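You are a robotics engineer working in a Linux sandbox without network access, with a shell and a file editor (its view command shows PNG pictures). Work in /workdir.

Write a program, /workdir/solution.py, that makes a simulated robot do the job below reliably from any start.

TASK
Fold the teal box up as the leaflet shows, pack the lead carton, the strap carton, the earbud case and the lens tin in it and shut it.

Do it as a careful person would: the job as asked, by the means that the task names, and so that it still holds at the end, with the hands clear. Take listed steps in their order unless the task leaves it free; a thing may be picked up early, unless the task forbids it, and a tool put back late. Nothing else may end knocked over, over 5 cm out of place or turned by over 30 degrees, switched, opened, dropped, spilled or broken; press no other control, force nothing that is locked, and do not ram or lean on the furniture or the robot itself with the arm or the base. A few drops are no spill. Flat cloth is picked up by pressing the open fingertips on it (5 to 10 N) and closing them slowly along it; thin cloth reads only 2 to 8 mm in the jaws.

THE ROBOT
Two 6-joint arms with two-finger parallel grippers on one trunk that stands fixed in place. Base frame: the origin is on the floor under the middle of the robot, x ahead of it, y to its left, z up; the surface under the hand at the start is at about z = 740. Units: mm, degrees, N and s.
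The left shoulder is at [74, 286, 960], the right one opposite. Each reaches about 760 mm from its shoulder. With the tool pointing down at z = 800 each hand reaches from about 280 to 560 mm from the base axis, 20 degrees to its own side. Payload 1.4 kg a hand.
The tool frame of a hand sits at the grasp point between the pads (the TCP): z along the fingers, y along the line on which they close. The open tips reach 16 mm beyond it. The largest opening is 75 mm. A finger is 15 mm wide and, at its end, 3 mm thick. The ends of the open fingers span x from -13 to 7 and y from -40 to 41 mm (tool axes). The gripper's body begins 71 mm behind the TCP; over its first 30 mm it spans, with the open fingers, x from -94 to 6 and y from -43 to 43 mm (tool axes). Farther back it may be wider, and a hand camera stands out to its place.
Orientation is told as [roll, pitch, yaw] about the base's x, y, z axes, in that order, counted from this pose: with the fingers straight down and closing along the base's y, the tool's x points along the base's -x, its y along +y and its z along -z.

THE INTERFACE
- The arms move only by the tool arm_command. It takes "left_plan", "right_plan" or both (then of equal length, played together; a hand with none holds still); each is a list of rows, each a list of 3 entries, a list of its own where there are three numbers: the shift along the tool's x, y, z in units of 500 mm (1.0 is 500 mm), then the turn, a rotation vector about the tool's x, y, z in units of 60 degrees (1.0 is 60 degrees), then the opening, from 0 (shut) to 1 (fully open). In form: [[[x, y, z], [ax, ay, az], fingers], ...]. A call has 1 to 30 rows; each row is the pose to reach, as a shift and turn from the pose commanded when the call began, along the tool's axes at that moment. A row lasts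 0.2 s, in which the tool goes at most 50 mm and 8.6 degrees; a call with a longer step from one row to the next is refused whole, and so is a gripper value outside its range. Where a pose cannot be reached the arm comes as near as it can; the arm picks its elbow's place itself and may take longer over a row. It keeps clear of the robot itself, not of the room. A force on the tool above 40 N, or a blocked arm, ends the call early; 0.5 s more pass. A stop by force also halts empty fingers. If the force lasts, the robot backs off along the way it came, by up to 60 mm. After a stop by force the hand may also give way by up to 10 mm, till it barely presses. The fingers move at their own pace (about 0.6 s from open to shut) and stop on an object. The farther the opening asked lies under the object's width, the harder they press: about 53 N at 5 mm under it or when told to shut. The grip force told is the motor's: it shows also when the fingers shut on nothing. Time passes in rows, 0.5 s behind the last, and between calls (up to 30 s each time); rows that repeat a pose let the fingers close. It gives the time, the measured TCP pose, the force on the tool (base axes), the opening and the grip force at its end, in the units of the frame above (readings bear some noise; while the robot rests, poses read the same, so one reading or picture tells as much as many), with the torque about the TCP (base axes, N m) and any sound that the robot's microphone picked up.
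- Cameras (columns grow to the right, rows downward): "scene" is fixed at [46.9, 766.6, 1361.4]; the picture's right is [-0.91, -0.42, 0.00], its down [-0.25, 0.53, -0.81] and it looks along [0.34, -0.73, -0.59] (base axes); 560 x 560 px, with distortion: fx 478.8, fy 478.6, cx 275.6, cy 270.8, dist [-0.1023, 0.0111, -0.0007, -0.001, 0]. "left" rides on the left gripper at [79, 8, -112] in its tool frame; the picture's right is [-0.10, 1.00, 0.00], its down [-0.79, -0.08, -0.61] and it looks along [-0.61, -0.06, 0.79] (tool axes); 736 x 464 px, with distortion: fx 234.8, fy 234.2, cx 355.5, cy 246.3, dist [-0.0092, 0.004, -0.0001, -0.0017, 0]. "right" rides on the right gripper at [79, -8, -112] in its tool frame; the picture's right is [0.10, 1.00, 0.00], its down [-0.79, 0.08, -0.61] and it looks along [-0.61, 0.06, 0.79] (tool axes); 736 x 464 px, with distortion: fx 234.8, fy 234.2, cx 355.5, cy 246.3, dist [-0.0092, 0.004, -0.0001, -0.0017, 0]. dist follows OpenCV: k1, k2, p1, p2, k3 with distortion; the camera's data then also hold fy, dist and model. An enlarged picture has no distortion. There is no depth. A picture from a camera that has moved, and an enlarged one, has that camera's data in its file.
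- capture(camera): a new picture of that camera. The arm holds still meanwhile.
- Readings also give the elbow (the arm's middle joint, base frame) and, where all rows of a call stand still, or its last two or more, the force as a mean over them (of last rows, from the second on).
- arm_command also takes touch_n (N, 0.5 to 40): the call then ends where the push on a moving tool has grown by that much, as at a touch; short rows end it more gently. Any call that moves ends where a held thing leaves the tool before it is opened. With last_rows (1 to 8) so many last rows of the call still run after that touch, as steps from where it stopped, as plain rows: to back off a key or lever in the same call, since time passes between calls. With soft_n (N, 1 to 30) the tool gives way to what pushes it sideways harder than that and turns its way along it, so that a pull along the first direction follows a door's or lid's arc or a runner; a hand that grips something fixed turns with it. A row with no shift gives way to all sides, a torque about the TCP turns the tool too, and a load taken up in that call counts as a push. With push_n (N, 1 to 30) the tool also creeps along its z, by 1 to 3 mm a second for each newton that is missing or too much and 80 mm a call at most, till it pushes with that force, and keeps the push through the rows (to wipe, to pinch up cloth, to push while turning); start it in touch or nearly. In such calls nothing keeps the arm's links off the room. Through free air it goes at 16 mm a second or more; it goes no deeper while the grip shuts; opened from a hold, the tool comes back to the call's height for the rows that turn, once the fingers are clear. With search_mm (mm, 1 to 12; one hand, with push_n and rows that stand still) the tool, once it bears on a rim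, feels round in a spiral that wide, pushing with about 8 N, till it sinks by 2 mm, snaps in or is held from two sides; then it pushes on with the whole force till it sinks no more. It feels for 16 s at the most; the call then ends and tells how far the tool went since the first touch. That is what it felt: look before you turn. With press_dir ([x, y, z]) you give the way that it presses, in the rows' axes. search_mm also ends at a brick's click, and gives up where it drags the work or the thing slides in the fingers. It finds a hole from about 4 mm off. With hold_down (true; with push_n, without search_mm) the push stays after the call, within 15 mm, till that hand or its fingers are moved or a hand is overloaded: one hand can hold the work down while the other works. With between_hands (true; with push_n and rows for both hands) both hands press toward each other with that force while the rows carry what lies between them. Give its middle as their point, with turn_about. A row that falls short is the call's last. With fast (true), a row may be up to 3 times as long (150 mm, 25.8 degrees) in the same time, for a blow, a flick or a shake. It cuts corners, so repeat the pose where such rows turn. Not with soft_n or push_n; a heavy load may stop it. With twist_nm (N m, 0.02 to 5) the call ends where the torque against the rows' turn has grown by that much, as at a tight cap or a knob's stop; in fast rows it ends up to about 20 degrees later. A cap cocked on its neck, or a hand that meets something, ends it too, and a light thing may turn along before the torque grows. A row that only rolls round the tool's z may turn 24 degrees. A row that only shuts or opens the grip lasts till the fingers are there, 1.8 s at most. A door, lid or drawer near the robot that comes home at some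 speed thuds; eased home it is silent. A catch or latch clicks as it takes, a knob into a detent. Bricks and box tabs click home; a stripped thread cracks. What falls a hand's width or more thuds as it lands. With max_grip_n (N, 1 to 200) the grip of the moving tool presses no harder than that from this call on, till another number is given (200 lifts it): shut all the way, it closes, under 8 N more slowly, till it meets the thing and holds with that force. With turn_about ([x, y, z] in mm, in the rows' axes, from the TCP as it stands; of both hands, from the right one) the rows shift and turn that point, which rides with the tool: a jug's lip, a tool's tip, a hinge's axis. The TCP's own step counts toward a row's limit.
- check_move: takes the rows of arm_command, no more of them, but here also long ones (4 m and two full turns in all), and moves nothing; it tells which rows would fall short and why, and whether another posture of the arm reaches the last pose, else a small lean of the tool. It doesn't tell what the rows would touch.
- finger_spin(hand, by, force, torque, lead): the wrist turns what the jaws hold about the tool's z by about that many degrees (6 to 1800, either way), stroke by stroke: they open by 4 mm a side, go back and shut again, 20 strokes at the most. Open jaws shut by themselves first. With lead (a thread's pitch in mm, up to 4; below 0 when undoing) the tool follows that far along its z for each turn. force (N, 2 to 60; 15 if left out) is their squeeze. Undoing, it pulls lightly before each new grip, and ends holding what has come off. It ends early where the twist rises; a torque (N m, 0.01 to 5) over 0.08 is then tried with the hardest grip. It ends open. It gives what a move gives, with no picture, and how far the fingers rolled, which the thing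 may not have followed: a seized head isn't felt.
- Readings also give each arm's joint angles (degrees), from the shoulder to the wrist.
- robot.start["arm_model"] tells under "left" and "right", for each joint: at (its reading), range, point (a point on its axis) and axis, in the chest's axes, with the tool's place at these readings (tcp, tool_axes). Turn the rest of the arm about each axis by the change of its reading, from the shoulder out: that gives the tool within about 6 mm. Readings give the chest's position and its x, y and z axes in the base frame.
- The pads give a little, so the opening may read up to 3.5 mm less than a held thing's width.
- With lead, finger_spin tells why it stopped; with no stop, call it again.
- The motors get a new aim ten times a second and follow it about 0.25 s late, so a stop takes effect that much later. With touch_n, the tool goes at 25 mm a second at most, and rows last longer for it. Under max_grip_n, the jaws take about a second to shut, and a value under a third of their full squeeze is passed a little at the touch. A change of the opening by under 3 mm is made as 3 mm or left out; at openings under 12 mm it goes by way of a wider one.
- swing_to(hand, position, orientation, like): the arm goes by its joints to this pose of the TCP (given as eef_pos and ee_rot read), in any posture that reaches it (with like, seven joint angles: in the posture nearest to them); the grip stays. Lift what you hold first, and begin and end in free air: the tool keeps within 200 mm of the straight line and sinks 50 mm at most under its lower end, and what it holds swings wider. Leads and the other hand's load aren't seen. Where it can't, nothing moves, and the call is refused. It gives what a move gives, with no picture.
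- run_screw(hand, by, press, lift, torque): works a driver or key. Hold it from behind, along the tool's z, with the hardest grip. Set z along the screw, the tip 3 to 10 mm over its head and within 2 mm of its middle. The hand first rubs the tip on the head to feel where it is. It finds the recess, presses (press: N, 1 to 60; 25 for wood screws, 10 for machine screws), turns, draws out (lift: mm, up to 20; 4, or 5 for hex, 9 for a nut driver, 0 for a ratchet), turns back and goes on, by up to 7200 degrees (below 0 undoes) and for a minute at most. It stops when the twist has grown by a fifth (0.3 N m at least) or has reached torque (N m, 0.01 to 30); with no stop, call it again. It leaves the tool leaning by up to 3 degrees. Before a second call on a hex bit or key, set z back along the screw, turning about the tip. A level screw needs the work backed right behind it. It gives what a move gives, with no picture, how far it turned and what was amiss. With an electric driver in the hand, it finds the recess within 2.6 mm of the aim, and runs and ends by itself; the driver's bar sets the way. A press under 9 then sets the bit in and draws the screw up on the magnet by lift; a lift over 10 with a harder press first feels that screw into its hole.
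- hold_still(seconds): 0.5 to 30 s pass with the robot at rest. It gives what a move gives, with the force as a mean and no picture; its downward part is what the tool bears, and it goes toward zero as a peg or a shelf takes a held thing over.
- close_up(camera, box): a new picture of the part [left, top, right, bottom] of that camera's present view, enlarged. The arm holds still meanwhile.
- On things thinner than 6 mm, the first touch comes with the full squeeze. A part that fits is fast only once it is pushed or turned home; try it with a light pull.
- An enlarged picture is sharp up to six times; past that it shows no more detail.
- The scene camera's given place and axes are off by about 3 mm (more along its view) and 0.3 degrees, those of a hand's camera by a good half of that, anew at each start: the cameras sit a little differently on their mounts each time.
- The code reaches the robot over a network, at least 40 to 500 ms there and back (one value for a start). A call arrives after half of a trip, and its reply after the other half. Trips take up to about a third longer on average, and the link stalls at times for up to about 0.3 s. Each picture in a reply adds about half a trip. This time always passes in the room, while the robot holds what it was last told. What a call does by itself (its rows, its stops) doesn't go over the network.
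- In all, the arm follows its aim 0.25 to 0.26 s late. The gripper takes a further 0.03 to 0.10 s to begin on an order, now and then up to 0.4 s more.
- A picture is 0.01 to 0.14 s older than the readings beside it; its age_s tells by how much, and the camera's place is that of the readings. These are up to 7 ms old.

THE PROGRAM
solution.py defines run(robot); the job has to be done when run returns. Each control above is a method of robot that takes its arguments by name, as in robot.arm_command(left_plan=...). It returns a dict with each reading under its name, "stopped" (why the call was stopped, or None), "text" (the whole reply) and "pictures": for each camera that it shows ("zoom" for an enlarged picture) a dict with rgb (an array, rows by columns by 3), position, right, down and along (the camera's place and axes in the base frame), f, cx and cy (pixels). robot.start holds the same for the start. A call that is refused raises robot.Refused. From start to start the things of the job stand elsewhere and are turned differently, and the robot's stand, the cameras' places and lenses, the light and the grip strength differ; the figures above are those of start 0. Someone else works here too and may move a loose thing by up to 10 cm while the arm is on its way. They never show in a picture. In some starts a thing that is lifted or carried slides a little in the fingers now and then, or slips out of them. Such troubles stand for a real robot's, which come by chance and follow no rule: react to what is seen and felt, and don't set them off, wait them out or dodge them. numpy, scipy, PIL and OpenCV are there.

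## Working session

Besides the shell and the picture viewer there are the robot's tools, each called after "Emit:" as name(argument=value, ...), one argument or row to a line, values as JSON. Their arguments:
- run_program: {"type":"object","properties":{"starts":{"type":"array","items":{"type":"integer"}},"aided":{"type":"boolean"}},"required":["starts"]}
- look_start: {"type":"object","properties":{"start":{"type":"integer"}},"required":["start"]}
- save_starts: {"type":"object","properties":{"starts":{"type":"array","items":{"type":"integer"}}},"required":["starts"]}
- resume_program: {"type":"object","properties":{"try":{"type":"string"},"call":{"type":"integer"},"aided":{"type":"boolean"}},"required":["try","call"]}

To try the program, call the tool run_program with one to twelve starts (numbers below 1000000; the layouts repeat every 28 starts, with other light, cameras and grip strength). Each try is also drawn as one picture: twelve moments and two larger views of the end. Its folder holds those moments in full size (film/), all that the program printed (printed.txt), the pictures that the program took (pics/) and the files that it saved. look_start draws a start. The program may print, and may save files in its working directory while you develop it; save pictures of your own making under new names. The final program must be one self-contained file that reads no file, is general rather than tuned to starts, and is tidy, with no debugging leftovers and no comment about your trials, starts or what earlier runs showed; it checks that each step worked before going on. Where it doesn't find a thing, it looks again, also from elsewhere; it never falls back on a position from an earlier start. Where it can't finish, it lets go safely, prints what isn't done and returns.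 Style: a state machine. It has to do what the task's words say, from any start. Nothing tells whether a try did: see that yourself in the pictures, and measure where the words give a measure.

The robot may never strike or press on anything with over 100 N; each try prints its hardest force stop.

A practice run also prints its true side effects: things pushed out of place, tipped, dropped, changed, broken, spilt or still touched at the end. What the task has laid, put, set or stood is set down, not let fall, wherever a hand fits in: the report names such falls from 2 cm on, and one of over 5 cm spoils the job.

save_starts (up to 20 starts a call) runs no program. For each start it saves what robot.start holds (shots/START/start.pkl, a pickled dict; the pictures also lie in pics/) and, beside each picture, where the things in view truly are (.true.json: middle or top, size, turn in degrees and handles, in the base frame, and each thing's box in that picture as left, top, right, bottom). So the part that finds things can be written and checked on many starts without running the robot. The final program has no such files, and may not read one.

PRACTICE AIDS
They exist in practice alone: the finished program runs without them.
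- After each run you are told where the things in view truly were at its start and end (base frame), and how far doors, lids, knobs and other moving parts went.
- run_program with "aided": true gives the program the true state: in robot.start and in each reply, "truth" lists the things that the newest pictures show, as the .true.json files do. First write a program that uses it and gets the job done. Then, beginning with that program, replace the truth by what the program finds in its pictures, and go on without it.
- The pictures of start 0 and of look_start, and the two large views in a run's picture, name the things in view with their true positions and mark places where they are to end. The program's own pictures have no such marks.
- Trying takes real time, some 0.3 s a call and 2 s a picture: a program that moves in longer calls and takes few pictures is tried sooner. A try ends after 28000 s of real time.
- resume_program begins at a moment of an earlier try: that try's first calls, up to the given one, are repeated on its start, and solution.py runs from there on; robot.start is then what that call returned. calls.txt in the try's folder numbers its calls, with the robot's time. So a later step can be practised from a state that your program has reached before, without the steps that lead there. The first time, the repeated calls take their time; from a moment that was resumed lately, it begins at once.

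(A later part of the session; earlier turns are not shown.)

```bash
cd /workdir; sed -n 301,600p src/e_folds*
```

```text
                if not arm.reaches(bench.box, [grip.at({name: further})]):
                    break
                last = further
            if last == goal:
                return grip, first, last
            plans.append((grip, first, last))
    if not plans:
        raise Trouble(f"the {arm.name} hand cannot reach the {name}")
    return min(plans, key=lambda plan: abs(goal - plan[2]))


def twist(bench, arm, grip, first, last):
    """Turn a gripped panel on its crease, let the crease set, and let the panel go."""
    name, rest = grip.name, max(last * KEPT, first)
    note(name, first, last, np.degrees(np.arcsin(grip.frame.R[:, 2] @ PANELS[name].outward)))
    bench.move(arm, *[grip.at({name: angle}) for angle in np.linspace(first, last, 12)], grip.at({name: last}))
    bench.wait()
    note("twisted", arm.opening, (arm.joints - arm.aim)[-1])
    bench.check_grip(arm)
    bench.move(arm, *[grip.at({name: angle}) for angle in np.linspace(last, rest, 6)])
    let_go(bench, arm, grip, {name: rest}, back=50)


def fold_ear(bench, name):
    """Turn an ear inwards; the other hand holds the box."""
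    ear, end = PANELS[name], name.split()[1]
    side = PANELS[ear.parent]
    arm, holder, held = (bench.right, bench.left, V * 200) if end == "front" else (bench.left, bench.right, vec(15, -160, 0))
    set_up(bench, end + " ears")
    bench.hold(holder, held, 12)
    for _ in range(2):
        if bench.angles[name] < STANDS + 4:
            spot = side.hinge + side.outward * 26 + ear.outward * 110
            grip, first, last = twist_plan(bench, arm, name, spot, side.outward, 150, (0, 10, -10, 20))
            grasp(bench, arm, grip, {name: first}, back=50)
            twist(bench, arm, grip, first, last)


ROLL_OVER = Flap({"top": 0.2, "inner": 0.8}, vec(0, -187.5), NEAR)


def hold_by_back(bench):
    """Have the left hand hold the box down, well away from the front wall; returns the force told."""
    if bench.angles["back"] > 15:
        return bench.press_on(bench.left, At(vec(0, 48, CARD + 2), leaning(NEAR, 20), 0.0), 20)
    return bench.hold(bench.left, V * 110, 20, leans=(30, 35, 25, 20))


def raise_front(bench):
    """Fold the front wall up by the edge of its roll-over."""
    arm, holder, flap = bench.right, bench.left, ROLL_OVER

    def hinges(front, slope):
        return {"front": front, **flap.bent(slope - front)}

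    def way(option):
        top, lean = option
        return take_options(bench, flap, 15, lean) + [
            Grip(bench, "inner", flap.edge - flap.out * 12, flap.out, NEAR, lean).at(hinges(90, top))]

    def at(front, slope, push, down):
        point = grip.at(hinges(front, slope), push=V * push - W * down)
        return point._replace(lever=bench.panel("front", front=front)(PANELS["top"].hinge) - point.tip)

    set_up(bench, "front")
    get_hold_of(bench, arm, flap)
    force = hold_by_back(bench)
    top, lean = bench.choose(arm, way, product((110, 105, 100, 95), (0, 8, 16, 24)))
    note("front", top, lean)
    grip = take(bench, arm, flap, 15, lean)
    up = [at(a, np.interp(a, (0, 45), (75, top)), np.interp(a, (0, 35), (0, 6)), 4) for a in range(9, 91, 9)]
    bench.against(arm, up, holder, force, speed=4, spin=3)
    bench.wait(5)
    down = [at(a, top - (90 - a) * 0.6, np.interp(a, (53, 90), (0, 4)), 2) for a in (80, 70, 60, 53)]
    bench.against(arm, down, holder, force, speed=5, spin=4)
    let_go(bench, arm, grip, hinges(53, top - 22))
    bench.angles.update(front=43, top=8, inner=33)


# front wall, its top, inner wall, the finger's distance from the crease, the hand's tilt, its opening, its push
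ROLL = ((62, 6, 40, 38, 20, 56, 1.5), (75, 8, 50, 38, 20, 56, 3), (83, 11, 62, 38, 20, 56, 3), (88, 15, 75, 38, 20, 56, 4),
        (90, 15, 95, 38, 15, 52, 5), (90, 15, 110, 39, 8, 46, 6), (90, 18, 125, 41, 0, 40, 6))


def roll_over(bench, arm, along):
    """Push the inner wall over the ears and down, with the front wall between the open fingers."""
    def rolling(front, top, inner, radius, tilt, gap, push, off=0.0):
        frame = bench.panel("inner", front=front, top=top, inner=inner)
        return finger(frame(along + V * (-136.3 - radius) - W * (off + 1.5)), turn(U, tilt) @ leaning(NEAR, -10),
                      V, gap, frame.R[:, 2] * push)

    now = [bench.angles["front"], *ROLL_OVER.bent(ROLL_OVER.angle(bench)).values()]
    bench.travel(arm, rolling(*now, 60, 20, 56, 0, 15))
    bench.look(arm)
    bench.move(arm, rolling(*now, 38, 20, 56, 0, 12))
    bench.arms.settle(arm)
    bench.move(arm, rolling(*now, 38, 20, 56, 0), *[rolling(*np.maximum(now, stop[:3]), *stop[3:]) for stop in ROLL],
               speed=5, spin=3)


def lock_front(bench):
    """Roll the inner wall in, and press the double wall down till its tabs click home."""
    arm, along, R = bench.right, NEAR * 65, leaning(NEAR, -25)

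    def astride_wall(v, height, gap, push, lever=ZERO):
        return At(along + vec(0, v, height), R, gap, -W * push, lever)

    set_up(bench, "front")
    hold_by_back(bench)
    if bench.angles["front"] < UPRIGHT:
        bench.arms.clicks = 0
        roll_over(bench, arm, along)
        bench.angles.update(front=55, top=20, inner=80)
        bench.move(arm, astride_wall(-66, 26, 30.0, 5), speed=4)
    else:
        bench.travel(arm, astride_wall(-73.4, 90, 36.0, 0))
        bench.look(arm)
        bench.move(arm, astride_wall(-73.4, 26, 36.0, 0), speed=10)
    bench.move(arm, *[astride_wall(-73.4, 26, 0.0, 0)] * 5, speed=4)
    note("pinched", arm.opening)
    bench.wait(3)
    bench.move(arm, *[At(gap=13.0)] * 3)
    for push in (14, 20, 24, 27, 30, 30, 30):
        if bench.arms.clicks < 2:
            bench.move(arm, *[astride_wall(-73.4, 15, 13.0, push, R @ vec(-85, 0, -87))] * 4, speed=3)
            bench.move(arm, *[At(gap=0.0)] * 5, *[At(gap=13.0)] * 5)
            note("press", push, arm.tip_in(bench.box).t, arm.force, arm.opening, bench.arms.clicks)
    bench.move(arm, astride_wall(-73.4, 22, 13.0, 0), At(gap=26.0), At(), astride_wall(-73.4, 90, 26.0, 0))
    if bench.arms.clicks:
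        bench.angles.update(LOCKED)


def on_front(gap=0.0, lean=15, along=0.0):
    """The way point for a hold on the locked front wall."""
    return At(vec(along, -73.4, 26), leaning(NEAR, lean), gap, ZERO)


def take_front(bench, arm, at):
    bench.travel(arm, drawn_back(at._replace(gap=40.0), 70))
    bench.look(arm)
    bench.move(arm, drawn_back(at._replace(gap=40.0), 45), at._replace(gap=40.0))
    bench.arms.settle(arm)
    bench.move(arm, *[at] * 4)
    bench.check_grip(arm, 9.0)


def leave_front(bench, arm, at):
    bench.move(arm, at, at._replace(gap=40.0), At(), At(), drawn_back(at._replace(gap=40.0), 70))


def present(bench, name):
    """Have the right hand hold the box by its front wall, where a step needs it."""
    arm = bench.right
    clear_way(bench)
    take_front(bench, arm, on_front())
    bench.carry(arm, stance(bench, name))
    bench.move(arm, At(push=-W * 10))
    bench.check_grip(arm, 9.0)


def hands_off(bench):
    bench.park(bench.left)
    leave_front(bench, bench.right, on_front())


def stand_tray(bench):
    """Have the box stand where it is packed and shut, with the hands free."""
    distance, angle = apart(bench.box, stance(bench, "lid"))
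    if distance > 22 or angle > 7:
        present(bench, "lid")
        hands_off(bench)
        bench.locate()


def crease_back(bench):
    """Tip the tray over the back wall's crease, so that the lid comes off the table."""
    arm, hinge = bench.left, PANELS["back"].hinge

    def tipped(at, angle, push=0.0):
        frame = Frame.about(hinge, turn(U, -angle)) @ Frame(at.R, at.tip)
        return At(frame.t, frame.R, at.gap, -W * push, hinge - frame.t)

    def way(option):
        at = on_front(0.0, *option)
        return drawn_back(at, 70), at, tipped(at, 40), tipped(at, 80)

    set_up(bench, "front")
    at = on_front(0.0, *bench.choose(arm, way, product((15, 20, 25, 10), (-20, -40))))
    take_front(bench, arm, at)
    bench.move(arm, *[tipped(at, a, 1 + a * 0.11) for a in range(8, 81, 8)], speed=12, spin=4)
    bench.wait()
    bench.move(arm, *[tipped(at, a, max(0, (a - 45) / 4)) for a in range(70, -1, -10)], speed=14, spin=5)
    leave_front(bench, arm, at)
    bench.angles["back"] = 33


def behind_lid(bench, back, lid, distance, slope, push=0.0, off=0.0):
    """The way point for the shut fingertips on the lid's outside, that far from its crease."""
    frame = bench.panel("lid", back=back, lid=lid)
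    return At(frame(vec(0, 129.7 + distance, -3 - off)), turn(U, slope - 90) @ leaning(NEAR, 30), 0.0, frame.R[:, 2] * push)


def go_behind_lid(bench, distance):
    """Bring the left hand's fingertips close behind the lid."""
    arm, near = bench.left, behind_lid(bench, bench.angles["back"], bench.angles["lid"], distance, 21, off=16)
    away = drawn_back(near, 165 - distance / 2)
    bench.travel(arm, bench.drawn_in(arm, away._replace(tip=away.tip + V * 20)), 210)
    bench.move(arm, drawn_back(near, 60), near)


def raise_back(bench):
    """Stand the back wall up by the lid, and let its crease set."""
    arm = bench.left
    present(bench, "lid")
    go_behind_lid(bench, 120)
    back, lid = bench.angles["back"], bench.angles["lid"]
    way = [(back, lid, 120, 21, 0), (50, 5, 110, 22, 1), (70, 15, 80, 25, 2), (80, 21, 60, 28, 3), (90, 26, 48, 30, 3.5)]
    bench.move(arm, *[behind_lid(bench, *stop) for stop in way], speed=10)
    bench.wait()
    way = [(70, 20, 70, 25, 1), (50, 15, 100, 22, 0), (35, 8, 120, 21, 0)]
    bench.move(arm, *[behind_lid(bench, *stop) for stop in way], speed=14)
    bench.move(arm, drawn_back(behind_lid(bench, *way[-1]), 100))
    bench.angles.update(back=44, lid=10)
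    bench.back_set = True
    bench.rise(arm, 250)
    hands_off(bench)


def off_lid_edge(bench, grip, angles, gap):
    """The way point in front of a grip on the lid's edge, as far from it as the arm reaches."""
    def way(option):
        return [grip.at(angles, gap, back=option[0])._replace(tip=grip.at(angles, back=option[0]).tip + NEAR * option[1])]

    return way(bench.choose(bench.left, way, product((110, 95, 80, 65, 50), (0, 20, -20))))[0]


def take_lid_edge(bench, grip, angles):
    """Close the left hand on a panel that hangs on the lid."""
    arm = bench.left
    bench.arms.swing(bench.box, {arm: off_lid_edge(bench, grip, angles, 44.0)})
    close_on(bench, arm, grip, angles)


def fold_wing(bench, name):
    """Turn a wing in, so far that it will slip inside the side wall; the hand leans so as not to jam on the lid."""
    arm = bench.left
    present(bench, name)
    for _ in range(2):
        if bench.angles[name] < WING_IN:
            grip, first, last = twist_plan(bench, arm, name, PANELS[name].outward * 122 + V * 238, V, 152, (-15, -8, 0))
            take_lid_edge(bench, grip, {name: first})
            twist(bench, arm, grip, first, last)
            bench.move(arm, off_lid_edge(bench, grip, {}, 30.0))
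    hands_off(bench)


def fold_flap(bench):
    """Crease the lid's flap so far only that it will still press on the inner wall."""
    arm, grip, names = bench.left, Grip(bench, "flap", vec(0, 300), V, NEAR, 20), ("back", "lid", "flap")
    present(bench, "lid")
    take_lid_edge(bench, grip, {})
    first, last, rest = vec(*[bench.angles[name] for name in names]), vec(22, 3, 104), vec(34, 9, 57)
    bench.move(arm, *[grip.at(dict(zip(names, stop))) for stop in np.linspace(first, last, 7)[1:]], speed=15)
    bench.wait(5)
    bench.move(arm, *[grip.at(dict(zip(names, stop))) for stop in np.linspace(last, rest, 4)[1:]])
    let_go(bench, arm, grip, dict(zip(names, rest)), back=40, gap=36.0)
    bench.move(arm, At(bench.tip(arm) + vec(-30, 70, 30), turn(U, -45) @ grip.at().R))
    hands_off(bench)
```

```bash
cd /workdir; cat src/f_things* src/g_shut*
```

```text
# ------------------------------------------------------------------ packing

TABLE = Frame.on_table(500, -140, 0)      # the part of the table that the right hand works on
TABLE_REACH = (340, 380)
PLACES = {"lead carton": (42, -26), "strap carton": (-42, -29), "earbud case": (-42, 28), "lens tin": (42, 33)}
BITE = 3.0                                # height of the fingertips over a thing's foot
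ELBOW_ROOM = 22.0                         # kept free between the box and a thing
RAKES = [(slope, 0, 20.0) for slope in (70, 60, 50, 42, 35)] + [(slope, -90, 0.0) for slope in (30, 25, 21)]   # slope, roll, opening
VIEWPOINTS = ((380, -260), (440, -80), (330, -420))


def recognise(picture, floor, reach, doubtful=()):
    """Poses for the things that the picture shows; a poor likeness will do for the doubtful tints."""
    seen = sorted(((sighting.likeness, name, sighting.pose) for name in THINGS
                   for sighting in sightings(picture, THINGS[name], floor, reach)), key=lambda entry: -entry[0])
    found = {}
    for likeness, name, pose in seen:
        if (likeness > (0.35 if THINGS[name].tint in doubtful else 0.75) and name not in found
                and all(apart(pose, other)[0] > 25 for other in found.values())):
            found[name] = pose
    note("seen", *[f"{name[:4]} {likeness:.2f}" for likeness, name, _ in seen if likeness > 0.6])
    return found


def survey(bench):
    """Find the things that are not yet packed, if need be with the right hand's camera; returns the scene camera's picture."""
    def loose_in(picture):
        floor = bench.box(card_outlines(bench.angles)[0])
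        return {name: pose for name, pose in recognise(picture, TABLE, TABLE_REACH).items()
                if name not in bench.packed and not (bench.packed and depth_in(floor, pose.t) > 0)}

    overview = bench.overview(TABLE.t, (260, 280, 60))
    bench.things = loose_in(overview)
    for place in VIEWPOINTS:
        if len(bench.things) + len(bench.packed) < len(THINGS):
            bench.things = {**loose_in(bench.view_from(bench.right, *place)), **bench.things}
    bench.park(bench.right)
    return overview


def sight(bench, arm, name):
    """Find a thing in a picture of the hand, close to where it is thought to be."""
    pose = outlined(bench.arms.picture(arm.name), THINGS[name], bench.things[name])
    if pose is None:
        raise Trouble(f"the {name} is no longer where it was")
    bench.things[name] = pose


def astride(pose, bearing, lean, height, gap=None):
    """The way point for the fingers on both sides of a thing; the bearing tells the camera's side."""
    return At(pose(W * (height + 6 * sin(abs(lean)))), leaning(turn(W, pose.yaw + bearing) @ U, lean), gap)


def grips_for(bench, arm, name, leans):
    """The bearings and leans with which the hand reaches a thing, the best first."""
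    pose = bench.things[name]
    bearings = np.arange(0, 360, 30 if THINGS[name].round else 180)
    others = [other(THINGS[key].outline) for key, other in bench.things.items() if key != name]

    def room(bearing):
        tips = pose(np.outer((-38, 38), turn(W, bearing) @ V))
        return min([-depth_in(outline, tip) for outline in others for tip in tips] + [14])

    return [(bearing, lean) for bearing, lean in sorted(product(bearings, leans), key=lambda grip: (-room(grip[0]), leans.index(grip[1])))
            if arm.reaches(WORLD, [astride(pose, bearing, lean, height) for height in (BITE, 60)])]


def pick_up(bench, arm, name, bearing, lean):
    thing = THINGS[name]
    gap = min(OPEN, thing.width + 22)
    bench.travel(arm, bench.in_box(astride(bench.things[name], bearing, lean, 70, OPEN)))
    sight(bench, arm, name)
    bench.arms.move(WORLD, {arm: [astride(bench.things[name], bearing, lean, 40, OPEN)]})
    bench.arms.settle(arm)
    sight(bench, arm, name)
    pose = bench.things[name]
    bench.arms.move(WORLD, {arm: [astride(pose, bearing, lean, height, gap) for height in (36, 30, BITE)]}, speed=8)
    if arm.tip_in(pose).t[2] - arm.aim_in(pose).t[2] > 8:
        raise Trouble(f"a finger has come down on something beside the {name}")
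    bench.arms.settle(arm)
    bench.arms.move(WORLD, {arm: [At(gap=0.0)] * 6}, max_grip_n=30)
    note("picked", arm.opening, arm.squeeze)
    if abs(arm.opening + 1 - thing.width) > 4:
        raise Trouble(f"the {name} is not properly in the hand")
    bench.arms.move(WORLD, {arm: [astride(pose, bearing, lean, 35)]}, speed=10)


def set_down(bench, arm, name, pose, bearing, lean):
    """Lower the held thing to a pose, given in the box's frame, and let it go."""
    bench.move(arm, astride(pose, bearing, lean, max(bench.tip(arm)[2] - 8, 28)), astride(pose, bearing, lean, 28), speed=10)
    bench.arms.settle(arm)
    bench.move(arm, astride(pose, bearing, lean, BITE), speed=6)
    bench.move(arm, *[At(gap=THINGS[name].width + 9.0)] * 3, max_grip_n=200)
    bench.move(arm, astride(pose, bearing, lean, 70), speed=12)
    bench.things[name] = bench.box @ pose


def work_area(bench):
    """Points around all of the table that the box still needs."""
    now = card_outlines(bench.angles)
    flat = turning(bench) + [stance(bench, name) for name in BLANK_STANCES if not bench.back_set]
    return np.concatenate([bench.box(np.concatenate(now))] + [pose(BLANK) for pose in flat]
                          + [stance(bench, name)(now[0]) for name in STANCES if name not in BLANK_STANCES])


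def clearance(area, name, pose):
    return -max(depth_in(area, point) for point in pose(THINGS[name].outline[::2]))


def free_table(bench, picture, name):
    """A map of the table with a cell for each millimetre: 1 where nothing lies but the named thing."""
    shift = vec(*TABLE_REACH, 0) - TABLE.t
    free = np.uint8(picture.from_above(TABLE, TABLE_REACH)(picture.tints()["wood"]))
    free = cv2.morphologyEx(free, cv2.MORPH_CLOSE, np.ones((4, 4)))
    for key, pose in bench.things.items():
        top = pose(THINGS[key].outline * 1.3 + W * THINGS[key].height)
        behind = top + (top - picture.camera.t) * THINGS[key].height / (picture.camera.t - top)[:, 2:]
        free[filled(free.shape, hull_of(np.r_[top, behind] + shift))] = 1
    for key, pose in bench.things.items():
        if key != name:
            free[filled(free.shape, hull_of(pose(THINGS[key].outline * 1.1) + shift))] = 0
    return free


def read_map(table, points):
    cells = (np.asarray(points) - TABLE.t)[..., :2] + TABLE_REACH
    return Picture.sample(table, cells)


def put_aside(bench, picture, name):
    """Bring a thing to a place where it is out of the way and easy to take."""
    arm, thing, area = bench.right, THINGS[name], work_area(bench)
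    grips = grips_for(bench, arm, name, (10, 0, 20, 28, -10, -20))
    if not grips:
        return rake(bench, picture, name)
    free = cv2.erode(free_table(bench, picture, name), np.ones((thing.width + 44, thing.length + 12)))
    spots = [vec(x, y, TABLE_Z) for x in np.arange(260, 620, 8) for y in np.arange(-150, -500, -8)]
    spots = sorted((spot for spot in spots if read_map(free, [spot])[0]), key=lambda spot: spot[0] + abs(spot[1] + 235))
    for spot in (spot for spot in spots if clearance(area, name, Frame(t=spot)) > ELBOW_ROOM + 12):
        for bearing, lean in grips[:8]:
            pose = Frame(turn(W, 180 - bearing), spot)
            if arm.reaches(WORLD, [astride(pose, bearing, own, height) for own in (lean, max(lean, 14)) for height in (BITE, 70)]):
                pick_up(bench, arm, name, bearing, lean)
                bench.arms.move(WORLD, {arm: [astride(pose, bearing, lean, 38)]}, speed=25)
                return set_down(bench, arm, name, bench.box.inverse() @ pose, bearing, lean)
    raise Trouble(f"there is no room for the {name}")


def rake(bench, picture, name):
    """Draw a thing towards the arm over free table, with the fingertips on its top."""
    arm, start, height = bench.right, bench.things[name].t, THINGS[name].height
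    shoulder = arm.chain.points[0] * (1, 1, 0) + W * TABLE_Z
    outward = unit(start - shoulder)
    room = cv2.distanceTransform(free_table(bench, picture, name), cv2.DIST_L2, 3)
    needed = min(read_map(room, [start])[0] - 3, 44)

    def merit(pull):
        radius, end_room = np.linalg.norm(start + pull - shoulder), read_map(room, [start + pull])[0]
        return -max(radius, 450) + 3 * min(end_room, 60) - 0.1 * np.linalg.norm(pull)

    pulls = [turn(W, bearing) @ outward * length for bearing in range(70, 291, 10) for length in range(30, 300, 15)]
    pull = max((pull for pull in pulls if read_map(room, start + np.outer(np.linspace(0, 1, 30), pull)).min() > needed),
               key=merit, default=None)
    if pull is None or merit(pull) < merit(ZERO) + 20:
        others = {apart(pose, Frame(t=start - outward * 60))[0]: key for key, pose in bench.things.items() if key != name}
        if not others or not grips_for(bench, arm, others[min(others)], (10, 0, 20, 28, -10, -20)):
            raise Trouble(f"the {name} cannot be drawn into reach")
        return put_aside(bench, picture, others[min(others)])

    def way(option):
        short, (slope, roll, gap) = option
        R = leaning(-outward, 0) @ turn(V, slope - 90) @ turn(W, roll)
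        top = bench.things[name].t - outward * short + W * (height + (2 if roll else 6 * cos(slope)))
        return [At(top - outward * 50 + W * 60, R, gap), At(top - outward * 15 + W * 25, R), At(top + W * 12, R), At(top, R),
                At(top + pull * (0.4 if roll else 1), R)]

    option = bench.choose(arm, lambda option: list(map(bench.in_box, way(option))), product((0, 8, 14), RAKES))
    note("rake", name, option[0], option[1], pull)
    bench.travel(arm, bench.in_box(way(option)[0]))
    sight(bench, arm, name)
    bench.arms.move(WORLD, {arm: way(option)[1:2]})
    sight(bench, arm, name)
    *_, over, on, end = way(option)
    bench.arms.move(WORLD, {arm: [over, on, At(push=-W * 6), end, At(push=ZERO)]}, speed=8)
    bench.rise(arm, 80)


def clear_way(bench):
    """Take the things off the part of the table that the box needs."""
    for _ in range(10):
        picture, area = survey(bench), work_area(bench)
        in_the_way = [name for name, pose in bench.things.items() if clearance(area, name, pose) < ELBOW_ROOM]
        if not in_the_way:
            return
        put_aside(bench, picture, min(in_the_way, key=lambda name: np.linalg.norm(bench.things[name].t - bench.right.chain.points[0])))
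    raise Trouble("the things do not get out of the box's way")


def place_for(name, bearing):
    return Frame(turn(W, heading(NEAR) - bearing), (*PLACES[name], CARD))


def take_stock(bench):
    """See which things lie in the box, with the right hand's camera."""
    arm = bench.right
    bench.travel(arm, bench.drawn_in(arm, At(vec(0, 0, 100), leaning(NEAR, 5), OPEN)), 100)
    bench.look(arm)
    floor = bench.box @ Frame(t=W * CARD)
    found = recognise(bench.arms.picture(arm.name), floor, (125, 110), ("yellow", "pink"))
    bench.packed = {name for name, pose in found.items() if (np.abs(floor.inverse()(pose.t)) < (85, 65, 1)).all()}


def pack_one(bench, name):
    """Put a thing in the box, or else where that can be done from."""
    arm, picture = bench.right, survey(bench)
    if name not in bench.things:
        raise Trouble(f"the {name} is nowhere to be seen")
    for bearing, lean in grips_for(bench, arm, name, (8, 14, 20, 0)):
        place = place_for(name, bearing)
        if arm.reaches(bench.box, [astride(place, bearing, lean, height) for height in (BITE, 80)]):
            pick_up(bench, arm, name, bearing, lean)
            bench.travel(arm, astride(place, bearing, lean, 74), 74)
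            bench.look(arm)
            set_down(bench, arm, name, place, bearing, lean)
            return take_stock(bench)
    put_aside(bench, picture, name)


def pack(bench):
    stand_tray(bench)
    take_stock(bench)
    for _ in range(12):
        missing = [name for name in THINGS if name not in bench.packed]
        if not missing:
            return
        pack_one(bench, missing[0])
    raise Trouble("not all things are in the box")


# ----------------------------------------------------------------- shutting

POKING = turn(U, 62) @ leaning(NEAR, 15)      # the right hand, pointing at the front wall from outside
OUTLOOK = At(vec(0, -135, 100), POKING, 0.0, ZERO)
READY = 66.0                                  # the lid's angle at which its flap is pushed in over the front wall
SPREAD = 72.0


def saddle(bench, lid, push, brace=0.0, off=2.0):
    """The way point for the open left hand, with one fingertip on the lid and one behind the back wall."""
    frame = bench.panel("lid", back=90, lid=lid)
    top = frame(V * (129.7 + 50))
    slope = np.degrees(np.arcsin((79 + off - top[1]) / SPREAD))
    at = finger(top, turn(U, slope - 90) @ leaning(NEAR, 30), -V, SPREAD, frame.R[:, 2] * push - V * brace)
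    return at._replace(lever=at.lever * (push - brace) / (push + brace))


def on_flap(bench, lid, flap, push=0.0, off=0.0):
    """The way point for the right hand's shut fingertips on the outside of the flap."""
    return At(bench.panel("flap", back=88, lid=lid, flap=flap)(vec(0, 272.6 + 28, -2 - off)), POKING, 0.0, V * push)


def stop_front(bench):
    """Set the right hand's fingertips against the front wall, to keep the box from sliding."""
    bench.move(bench.right, At(vec(0, -104, 34)))
    bench.arms.settle(bench.right)
    bench.move(bench.right, At(vec(0, -81, 32)), speed=4)


def swing_lid_over(bench):
    """The left hand brings the lid over the box; returns the lid's angle that it was told."""
    arm, stop = bench.left, bench.right
    go_behind_lid(bench, 66)
    bench.travel(stop, OUTLOOK)
    bench.look(stop)
    stop_front(bench)
    back, lid = bench.angles["back"], bench.angles["lid"]
    way, counter = [], []
    for b, l, distance, slope, push in ((0, 0, 66, 22, 0), (60, 14, 60, 25, 1.5), (75, 18, 55, 28, 2.5), (90, 25, 52, 32, 2.5)):
        b, l = max(b, back), max(l, lid)
        at = behind_lid(bench, b, l, distance, slope, push)
        way.append(at._replace(push=at.push - W * 0.2 * push))
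        counter.append(At(push=V * push * sin(b + l)))
    bench.arms.move(bench.box, {arm: way, stop: counter}, speed=6)
    at = saddle(bench, max(25, lid), 2.5, off=16)
    bench.move(arm, *[finger(at.tip + at.lever, at.R, -V, SPREAD * share, at.push) for share in (0.25, 0.5, 0.75, 1)], speed=5)
    stops = [(max(l, lid), *rest) for l, *rest in ((40, 2.5, 0, 12), (50, 2.2, 0, 7), (54, 1.8, 0.5, 2))]
    bench.arms.move(bench.box, {arm: [saddle(bench, *stop) for stop in stops],
                                stop: [At(push=V * push * cos(l)) for l, push, *_ in stops]}, speed=4)
    bench.angles.update(back=88, lid=READY - 6)
    return stops[-1][0]


def set_lid(bench, told):
    """Raise or lower the lid till its flap hangs just over the front wall; returns the angle told for that."""
    for _ in range(9):
        bench.look(bench.right, {"lid": (30, 86), "flap": (30, 76)})
        miss = READY - bench.angles["lid"]
        if abs(miss) < 4.5:
            return told
        told += np.clip(0.7 * miss, -5, 7)
        bench.move(bench.left, saddle(bench, told, 1.8, 0.5), speed=3)
        bench.angles["lid"] += 0.7 * miss
    raise Trouble("the lid does not come to the right height")


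def tuck_flap(bench, told):
    """Push the flap in over the front wall while the lid comes down; returns whether it is inside."""
    arm, holder = bench.right, bench.left
    lid, flap = bench.angles["lid"], bench.angles["flap"]
    stops = ((lid, flap, 0), (lid + 0.5, 72, 1.5), (lid + 1, 88, 3), (max(lid + 1, 68), 104, 4.5), (73, 104, 4.5), (78, 102, 4.5))
    bench.move(arm, At(vec(0, -112, 45), push=ZERO), At(vec(0, -112, 105)), on_flap(bench, lid, flap, off=10))
    bench.arms.settle(arm)
    bench.arms.move(bench.box, {
        holder: [saddle(bench, l + told - lid, 1.8 + 0.3 * max(l - 68, 0), 0.5 + 0.7 * push) for l, _, push in stops],
        arm: [on_flap(bench, *stop) for stop in stops]}, speed=3)
    bench.arms.move(bench.box, {holder: [saddle(bench, 80 + told - lid, 4, 1)],
                                arm: [At(bench.tip(arm) + vec(0, -30, 25), push=ZERO)]}, speed=6)
    bench.move(arm, OUTLOOK)
    bench.angles.update(lid=80, flap=80)
    bench.look(arm, {"lid": (66, 98), "flap": (30, 100)})
    return bench.angles["flap"] > 74


def shut(bench):
    """Shut the lid with its flap inside the front wall, and press it home."""
    arm = bench.left
    if bench.angles["back"] + bench.angles["lid"] > 160:
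        bench.hold(arm, vec(0, -10, 48), 8)
        return bench.wait()
    stand_tray(bench)
    told = swing_lid_over(bench)
    for _ in range(4):
        told = set_lid(bench, told)
        if tuck_flap(bench, told):
            break
        stop_front(bench)
        bench.move(arm, saddle(bench, told, 1.8, 0.5), speed=3)
        bench.angles.update(lid=READY, flap=58)
    else:
        raise Trouble("the flap does not go in")
    bench.move(arm, saddle(bench, 85 + told - READY, 8, 1), saddle(bench, 90 + told - READY, 14, 1), speed=4)
    bench.wait()
    bench.move(arm, At(push=ZERO), At(bench.tip(arm) + vec(0, 40, 50)))
    bench.rise(arm, 200)
    bench.angles.update(back=88, lid=93, flap=84)
    bench.wait(3)
```

```bash
cd /workdir; cat src/h_job*; ls dev; cat dev/mk.py dev/harness.py dev/o.py dev/l.sh dev/fits.py
```

```text
# -------------------------------------------------------- the state machine

def look_round(bench):
    """Find the box and the table's near edge."""
    bench.calibrate()
    bench.locate()
    table = bench.scene.from_above(Frame.on_table(500, 150, 0), (400, 350))
    covered = table(bench.scene.tints()["wood"] | (bench.scene.teal > 0.25)).mean(0)
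    bench.edge = 100 + np.argmax(covered > 0.35)
    note("edge", bench.edge)


# What a state does, how its work is told to be done, the hinges to measure after it, and the states that it builds on.
State = namedtuple("State", "action done ranges needs", defaults=({}, ()))
LID = {"back": (10, 92), "lid": (-10, 100)}
TRAY = ["lock the front wall", "raise the back wall"]


def beyond(name, angle):
    return lambda bench: bench.angles[name] > angle


def side_state(name):
    ears = {name.replace("side", end + " ear"): (-80, 15) for end in ("front", "back")}
    return State(lambda bench: fold_side(bench, name), beyond(name, STANDS), {name: (0, 120), **ears})


def ear_state(name, side):
    return State(lambda bench: fold_ear(bench, name), beyond(name, STANDS - 6), {name: (-80, 120)}, [side])


def wing_state(name):
    return State(lambda bench: fold_wing(bench, name), beyond(name, WING_IN), {"back": (20, 60), name: (-10, 110)}, TRAY)


STATES = {
    "find the box": State(look_round, lambda bench: bench.edge is not None),
    "turn the box round": State(turn_round, lambda bench: not turning(bench), {"right side": (0, 100)}),
    "fold the near side wall": side_state("left side"),
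    "fold the far side wall": side_state("right side"),
    "turn the near back ear in": ear_state("left back ear", "fold the near side wall"),
    "turn the far back ear in": ear_state("right back ear", "fold the far side wall"),
    "turn the near front ear in": ear_state("left front ear", "fold the near side wall"),
    "turn the far front ear in": ear_state("right front ear", "fold the far side wall"),
    "fold the front wall": State(raise_front, beyond("front", 30), {"front": (0, 70), "inner": (-10, 70)}),
    "lock the front wall": State(lock_front, lambda bench: bench.angles["front"] > UPRIGHT and bench.arms.clicks >= 2,
                                 {"front": (0, 94), "inner": (0, 140)}, ["fold the front wall"]),
    "crease the back wall": State(crease_back, beyond("back", 20), {"back": (0, 60)}, ["lock the front wall"]),
    "raise the back wall": State(raise_back, lambda bench: bench.back_set and bench.angles["back"] > 25,
                                 {"back": (0, 70), "lid": (-10, 30)}, ["lock the front wall", "crease the back wall"]),
    "fold the near wing": wing_state("left wing"),
    "fold the far wing": wing_state("right wing"),
    "fold the flap": State(fold_flap, beyond("flap", 40), {"back": (15, 60), "flap": (-10, 90)}, TRAY),
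    "pack the things": State(pack, lambda bench: len(bench.packed) == len(THINGS)),
    "shut the lid": State(shut, lambda bench: bench.angles["back"] + bench.angles["lid"] > 174, {**LID, "flap": (10, 90)},
                          TRAY + ["fold the near wing", "fold the far wing", "fold the flap"]),
}
TRIES = 8


def following(bench, name):
    """The first state from this one on that is not done, or else one that it builds on and that has come undone."""
    def first_undone(names):
        return next((other for other in names if not STATES[other].done(bench)), None)

    name = first_undone(list(STATES)[list(STATES).index(name):])
    while name and first_undone(STATES[name].needs):
        name = first_undone(STATES[name].needs)
    return name


def carry_out(bench, name):
    """Go from state to state. Each ends with the hands clear and with a look at what it has done."""
    tries = Counter()
    while name and tries[name] < TRIES:
        tries[name] += 1
        try:
            try:
                STATES[name].action(bench)
                bench.park(bench.left, bench.right)
            except Trouble as trouble:
                print(f"Trouble in '{name}': {trouble}.")
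                bench.let_all_go()
            bench.locate(STATES[name].ranges)
            name = following(bench, name)
        except Trouble as trouble:
            print(f"Trouble after '{name}': {trouble}.")
            bench.let_all_go()
    if name:
        names = list(STATES)
        print("Not done: " + ", ".join(names[names.index(name):]) + ".")
    else:
        print("The box is folded, packed and shut.")


def run(robot):
    carry_out(Bench(robot), "find the box")
bench_looks.py
cal1.py
cal2.py
cal3.py
dry.py
dryall.sh
e1.py
e10.py
e11.py
e12.py
e13.py
e14.py
e15.py
e16.py
e17.py
e18.py
e19.py
e2.py
e20.py
e21.py
e22.py
e23.py
e24.py
e25.py
e26.py
e27.py
e28.py
e29.py
e3.py
e30.py
e31.py
e32.py
e33.py
e34.py
e35.py
e36.py
e37.py
e38.py
e39.py
e4.py
e40.py
e41.py
e42.py
e43.py
e44.py
e45.py
e46.py
e47.py
e48.py
e49.py
e5.py
e50.py
e51.py
e52.py
e53.py
e54.py
e6.py
e7.py
e8.py
e9.py
ed.py
fit0.py
fits.py
full.py
harness.py
l.sh
lib0.py
lib1.py
lid0.py
load.py
mk.py
model0.py
o.py
out.py
p1.py
p2.py
p3.py
p4.py
part.py
rect.py
sheet.py
sum.py
t1.py
t10.py
t11.py
t12.py
t13.py
t14.py
t15.py
t16.py
t17.py
t18.py
t19.py
t2.py
t20.py
t21.py
t22.py
t23.py
t24.py
t25.py
t3.py
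t30.py
t31.py
t32.py
t33.py
t34.py
t35.py
t36.py
t37.py
t38.py
t39.py
t4.py
t40.py
t41.py
t42.py
t43.py
t44.py
t45.py
t46.py
t47.py
t48.py
t49.py
t5.py
t50.py
t51.py
t52.py
t6.py
t7.py
t8.py
t9.py
top.py
tops.py
import sys,glob
st=None
if len(sys.argv)>2:
    st=open(glob.glob(f'runs/{int(sys.argv[2]):03d}_*/state_{sys.argv[3]}.pkl')[0],'rb').read()
src='\n\n\n'.join(open(f).read().strip('\n') for f in sorted(glob.glob('src/[a-y]_*.py')))+f'\nSTATE={st!r}\n'+open('dev/harness.py').read()+open(f'dev/{sys.argv[1]}.py').read()
open('solution.py','w').write(src)
import pickle,io
np.set_printoptions(precision=1,suppress=True,linewidth=160)
TN={'front':'front wall','top':'wall top','inner':'inner wall','back':'back wall','flap':'lid flap','left wing':'left lid wing','right wing':'right lid wing'}
def tname(n): return 'teal box '+TN.get(n,n)
def short(n): return ''.join(w[0] for w in n.split()).upper() if ' ' in n else n
def fmt(a,lim=1.5): return ' '.join(f'{short(k)}={v:.0f}' for k,v in a.items() if abs(v)>lim)
def jerr(h,r):
    try: a=getattr(DEV,h); q=np.array(r[h+'_joint angles'])[JOINTS]; return f'q={q.round().astype(int)} e={q-a.aim}'
    except NameError: return ''
class Spy:
    """counts calls and keeps the truth"""
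    def __init__(s,robot,n=0):
        s.robot=robot; s.start=robot.start; s.Refused=robot.Refused; s.n=n; s.truth={}; s.last=robot.start; s.clock=0; s.note(robot.start)
    def note(s,r):
        if r.get('truth'):
            s.fresh={t['name']:t for t in r['truth']}; s.truth.update(s.fresh)
    def __getattr__(s,k):
        def f(**a):
            r=getattr(s.robot,k)(**a); s.n+=1; s.last=r; s.clock=r.get('clock',s.clock); s.note(r); s.log(k,a,r); return r
        return f
    def log(s,k,a,r):
        if k!='arm_command': return
        with open('log.txt','a') as f:
            for h in HANDS:
                if h+'_plan' in a: f.write(f"{s.n} {h[0]} n={len(a[h+'_plan'])} p={r[h+'_eef_pos']} r={r[h+'_ee_rot']} F={r[h+'_wrist_force']} g={r[h+'_finger_gap']},{r[h+'_finger_force']} {jerr(h,r)} {r['stopped'] or ''} {[l for l in r['text'].splitlines() if 'sound' in l or 'heard' in l] or ''}\n")
    def angles(s): return {n:s.truth.get(tname(n),{}).get('now',0.) for n in HINGES}
    def seen(s): return {n:s.fresh[tname(n)]['now'] for n in HINGES if tname(n) in s.fresh}
    def pose(s):
        b=s.truth['teal box']; return Frame.on_table(*b['centre'][:2],b['yaw'])
def dump(o):
    if isinstance(o,dict): return {k:dump(v) for k,v in o.items()}
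    if type(o).__name__ in('Frame','Arm','Chain'): return ('OBJ',type(o).__name__,dump(o.__dict__))
    return o
def undump(o):
    if isinstance(o,dict): return {k:undump(v) for k,v in o.items()}
    if isinstance(o,tuple) and len(o)==3 and isinstance(o[0],str) and o[0]=='OBJ':
        c=globals()[o[1]]; x=c.__new__(c); x.__dict__.update(undump(o[2])); return x
    return o
def draw(picture,pose,angles,name=None):
    im=cv2.resize(((picture.rgb[...,::-1]/255.)**.8*255).astype(np.uint8),None,fx=2,fy=2,interpolation=cv2.INTER_CUBIC)
    rim=visible_rim(picture,panel_frames(pose,angles)); o=find_edges(picture,rim,2)
    for p,d in zip(rim.pixels,o): cv2.circle(im,tuple(np.round((p*2+.5)*8).astype(int)),12,(0,255,255) if abs(d)<1.2 else (0,0,255),-1,cv2.LINE_AA,3)
    if name: cv2.imwrite(name,im)
    return im
def note(*a): print('    ',*[np.round(x,1) if not isinstance(x,str) else x for x in a])
class Dev(Bench):
    def __init__(s,robot):
        if STATE:
            d=undump(pickle.loads(STATE)); spy=Spy(robot,d.pop('n')); spy.truth={**d.pop('truth'),**spy.truth}
            s.arms=Arms.__new__(Arms); s.arms.robot=spy; s.__dict__.update(d); s.arms.left,s.arms.right=s.left,s.right; s.left.chain.low[2]=s.right.chain.low[2]=30; s.arms.clicks=d.get('clicks',0); s.arms.scene_correction=d['scene_correction']; s.__dict__.setdefault('things',{}); s.__dict__.setdefault('packed',set()); s.__dict__.setdefault('edge',195); s.scene=Picture(dict(s.scene,rgb=np.zeros((560,560,3),np.uint8))); s.scene.camera=s.arms.scene_correction@s.scene.camera
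        else:
            spy=Spy(robot); Bench.__init__(s,spy); 
        s.spy=spy; global DEV; DEV=s
    def mark(s,name=''):
        d={k:v for k,v in s.__dict__.items() if k not in('spy','arms')}; d['scene']={k:v for k,v in s.scene.data.items() if k!='rgb'}
        pickle.dump(dump(dict(d,n=s.spy.n,truth=s.spy.truth,clicks=s.arms.clicks,scene_correction=s.arms.scene_correction,state=name)),open(f'state_{s.spy.n}.pkl','wb')); print(f'== {name} [{s.spy.n}] t={s.spy.clock:.0f}')
    def tell(s):
        b=s.spy.truth.get('teal box')
        return f"{fmt({k:v for k,v in s.spy.seen().items() if k in SHOWN})} {np.array(b['centre']).astype(int)} {b['yaw']} {b.get('tilt') or ''}" if b else ''
    def look(s,arm,ranges={},**k):
        global measure_box
        real=measure_box; box={}
        def spy(P,*a):
            f=real(P,*a); box['f']=f; draw(P,f.pose,f.angles,f'fit_{s.spy.n:03d}.jpg')
            pickle.dump(dump(dict(data=P.data,camera=P.camera,pose=a[0],angles=a[1],ranges=a[2],truth=s.spy.angles(),fresh=s.spy.seen())),open(f'look_{s.spy.n:03d}.pkl','wb')); return f
        measure_box=spy
        try: return Bench.look(s,arm,ranges,**k)
        finally:
            measure_box=real; f=box.get('f')
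            if f and (ranges or VERBOSE or f.share<.55): print(f'[{s.spy.n}] {arm.name[0]} {f.matched} {f.share:.2f}',fmt({n:f.angles[n] for n in ranges},-1),'| true',fmt({k:v for k,v in s.spy.seen().items() if k in ranges},-1) if f.share>=.55 else s.tell())
    def locate(s,ranges={}):
        global measure_box
        real=measure_box; box={}
        def spy(P,*a):
            f=real(P,*a); box['f']=f; draw(P,f.pose,f.angles,f'fit_{s.spy.n:03d}.jpg')
            pickle.dump(dump(dict(data=P.data,camera=P.camera,pose=a[0],angles=a[1],ranges=a[2],truth=s.spy.angles(),fresh=s.spy.seen())),open(f'look_{s.spy.n:03d}.pkl','wb')); return f
        measure_box=spy
        s.expected=dict(s.angles)
        try: return Bench.locate(s,ranges)
        finally:
            measure_box=real; f=box.get('f')
            if f and s.spy.truth:
                T=s.spy.pose(); e=(s.arms.scene_correction.inverse()(s.box.t)-T.t)[:2]; ey=wrap(s.box.yaw-T.yaw); wrong={k:v-s.angles[k] for k,v in s.spy.seen().items()}
                print(f'[{s.spy.n}] S {f.share:.2f}',s.box.t[:2].astype(int),round(s.box.yaw),'err',e.round(),round(ey),fmt({n:f.angles[n] for n in ranges},-1),'| off',fmt(wrong,7))
            if 'back' in ranges: s.views()
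    def views(s):
        for k,at in enumerate((At(vec(-70,-60,150),leaning(NEAR,38),0.),At(vec(-100,10,220),turn(W,-20)@turn(U,80)@leaning(NEAR,15),0.))):
            try: s.travel(s.right,s.drawn_in(s.right,at),150)
            except Trouble as t: print('view',k,t); continue
            P=s.arms.picture('right')
            pickle.dump(dump(dict(data=P.data,camera=P.camera,pose=s.box,angles=s.expected,scene=dict(s.angles),truth=s.spy.angles(),fresh=s.spy.seen(),k=k)),open(f'view_{s.spy.n:04d}.pkl','wb'))
            seen={n:v for n,v in s.spy.seen().items() if n in('back','lid','flap','left wing','right wing','front','top','inner')}
        s.park(s.right); print('   true',fmt(seen)); s.angles.update(seen)
        if s.angles['front']>UPRIGHT: s.angles.update(LOCKED)
    def peek(s,say='',arm=None):
        s.arms.picture((arm or s.left).name); print(f'[{s.spy.n}]',say,s.tell())
    def zoom(s,say='',p=(0,0,30),size=380):
        P=s.scene; q=s.box(vec(*p)); c=P.project(q[None])[0]
        h=max(47,size/2*P.focal[0]/P.camera.inverse()(q)[2]); c=np.clip(c,h,560-h)
        s.arms.picture('scene',[c[0]-h,c[1]-h,c[0]+h,c[1]+h]); print(f'[{s.spy.n}]',say,s.tell())
    def stepwise(s,on=True):
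        real=Bench.move
        def move(arm,*way,**o):
            for at in way: real(s,arm,at,**o); s.show(arm)
        s.move=move if on else real.__get__(s)
    def show(s,arm,say=''):
        a,b=arm.tip_in(s.box),arm.aim_in(s.box)
        print(f'   {say} {arm.name[0]} tip',a.t,'err',a.t-b.t,'F',s.box.R.T@arm.force,'gap',arm.opening)
VERBOSE=False; SHOWN=HINGES
_init=Picture.__init__
def _keep(s,data): _init(s,data); s.data=data
Picture.__init__=_keep
def quiet():
    global print
    import builtins
    def print(*a):
        with open('dev.txt','a') as f: builtins.print(*a,file=f)
        if str(a[0]).startswith(('Trouble','Not done','The box')): builtins.print(str(a[0])[:150])
def full(robot,first='find the box',last=None):
    quiet()
    G=Dev(robot)
    if STATE: first=first or G.state
    def wrap_(name,st):
        def act(b): b.mark(name); st.action(b)
        return st._replace(action=act)
    for k in STATES: STATES[k]=wrap_(k,STATES[k])
    while last and list(STATES)[-1]!=last: STATES.popitem()
    carry_out(G,first); G.mark('end'); return G
"""python3 dev/o.py try start [from-state-substring] [n lines]"""
import sys,glob
d=glob.glob(f'/workdir/runs/{int(sys.argv[1]):03d}_start{sys.argv[2]}')[0]
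L=open(d+'/dev.txt').read().splitlines()
if len(sys.argv)>3 and sys.argv[3]: L=L[next((i for i,l in enumerate(L) if sys.argv[3] in l),0):]
if len(sys.argv)>4: L=L[:int(sys.argv[4])]
print('\n'.join(l[:170] for l in L if not l.startswith(('     seen','     sight'))))
# l.sh try start from to
awk -v a=$3 -v b=$4 '$1>=a && $1<=b' runs/$1_start$2/log.txt | sed 's/, /,/g; s/ e=\[[^]]*\]//; s/(the readings.*//' | cut -c1-170
import sys,glob,cv2,numpy as np
ims=[]
for a in sys.argv[1:]:
    t,s,n=a.split(':'); im=cv2.imread(f'runs/{int(t):03d}_start{s}/fit_{int(n):03d}.jpg'); H=330
    im=cv2.resize(im,(int(im.shape[1]*H/im.shape[0]),H),interpolation=cv2.INTER_AREA); cv2.putText(im,a,(4,16),0,.55,(0,255,255),2); ims.append(im)
rows=[[]]
for im in ims:
    if sum(i.shape[1] for i in rows[-1])+im.shape[1]>1600: rows.append([])
    rows[-1].append(im)
rows=[np.hstack(r) for r in rows]; W=max(r.shape[1] for r in rows)
cv2.imwrite('tmp/a.png',np.vstack([np.pad(r,((0,0),(0,W-r.shape[1]),(0,0))) for r in rows]))
```

```bash
cd /workdir; python3 dev/o.py 109 24 "fold the front" 70
```

```text
== fold the front wall [399] t=983
[418] S 0.95 [384  22] -7 err [-2.  7.] 0  | off 
     squeeze 36 0 11.2 9.1 [-1.5 -2.  21.1]
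     rolled -9.2 0.0 [-2.1 -3.7 20.5]
[435] r 184 0.84 inner=3 | true inner=8
     squeeze 36 0 9.6 10.7 [-0.7 -0.6 21.8]
     rolled -8.6 1.8 [-4.1 -4.6 20.5]
[453] r 166 0.73 inner=4 | true inner=19
     squeeze 36 0 5.8 9.2 [-0.7 -1.3 22.9]
     rolled -8.4 0.1 [-8.4 -6.9 23.6]
[471] r 170 0.71 inner=2 | true inner=22
     squeeze 36 0 7.4 8.4 [-1.1 -1.8 23.8]
     rolled -9.6 0.1 [-6.7 -5.3 23.9]
[489] r 162 0.70 inner=16 | true inner=27
     front 110 16
     taken 14 2.8 12.0 [ 0.9  0.8 -0.1]
[513] S 0.95 [384  34] -7 err [-2.  6.] 0 front=48 inner=28 | off 
== lock the front wall [513] t=1264
[532] S 0.95 [384  22] -7 err [-2.  6.] 0  | off 
     pinched 19.2
     press 14 [-67.7 -73.4  26.5] [ 0.9 -1.7 21.6] 13.2 0
     press 20 [-69.  -75.9  22.4] [-1.2 -1.7 25.5] 12.6 2
[561] S 0.82 [383  22] -7 err [-2.  6.] 0 front=89 inner=84 | off 
== crease the back wall [561] t=1382
[580] S 0.89 [381  16] -7 err [-3.  4.] 0 back=33 | off 
view 1 the right hand cannot reach the place
   true front=90 top=76 inner=103 back=33
== raise the back wall [584] t=1467
[612] S 0.97 [420 -41] 0 err [-1.  1.] 0 back=44 lid=10 | off 
   true front=90 top=75 inner=104 back=43 lid=11
== fold the near wing [619] t=1563
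     left wing 15.2 152.0 -15.0
     twisted 2.0 -1.0
[650] S 0.85 [500 -59] 13 err [-2.  2.] 0 back=42 LW=94 | off 
   true front=90 top=74 inner=105 back=42 lid=10 LW=89
== fold the far wing [657] t=1668
     right wing 1.4 152.0 -15.0
     twisted 2.0 0.9
[692] S 0.64 [451 -64] 30 err [ 12. -14.] 1 back=35 RW=61 | off 
   true front=52 top=45 inner=72 back=41 lid=10 LW=89
== lock the front wall [699] t=1791
     picked 34.4 30.8
[742] S 0.75 [382  26] -8 err [-2.  6.] 0  | off 
     pinched 25.2
     press 14 [-70.1 -70.8  51.5] [ 8.  -3.  26.1] 16.4 0
Trouble in 'lock the front wall': a move ended early: stopped in row 7 (right hand): the force on the tool passed its limit at 40 N (the readings are from after the stop)
[774] S 0.82 [382  25] -8 err [-3.  5.] 0 front=53 inner=141 | off 
== lock the front wall [774] t=1964
Trouble in 'lock the front wall': a move ended early: stopped in row 20 (left hand): the arm was blocked (forearm on the other arm); the commanded pose is now the measure
[796] S 0.75 [382  24] -8 err [-3.  3.] 0 front=54 inner=141 | off 
```

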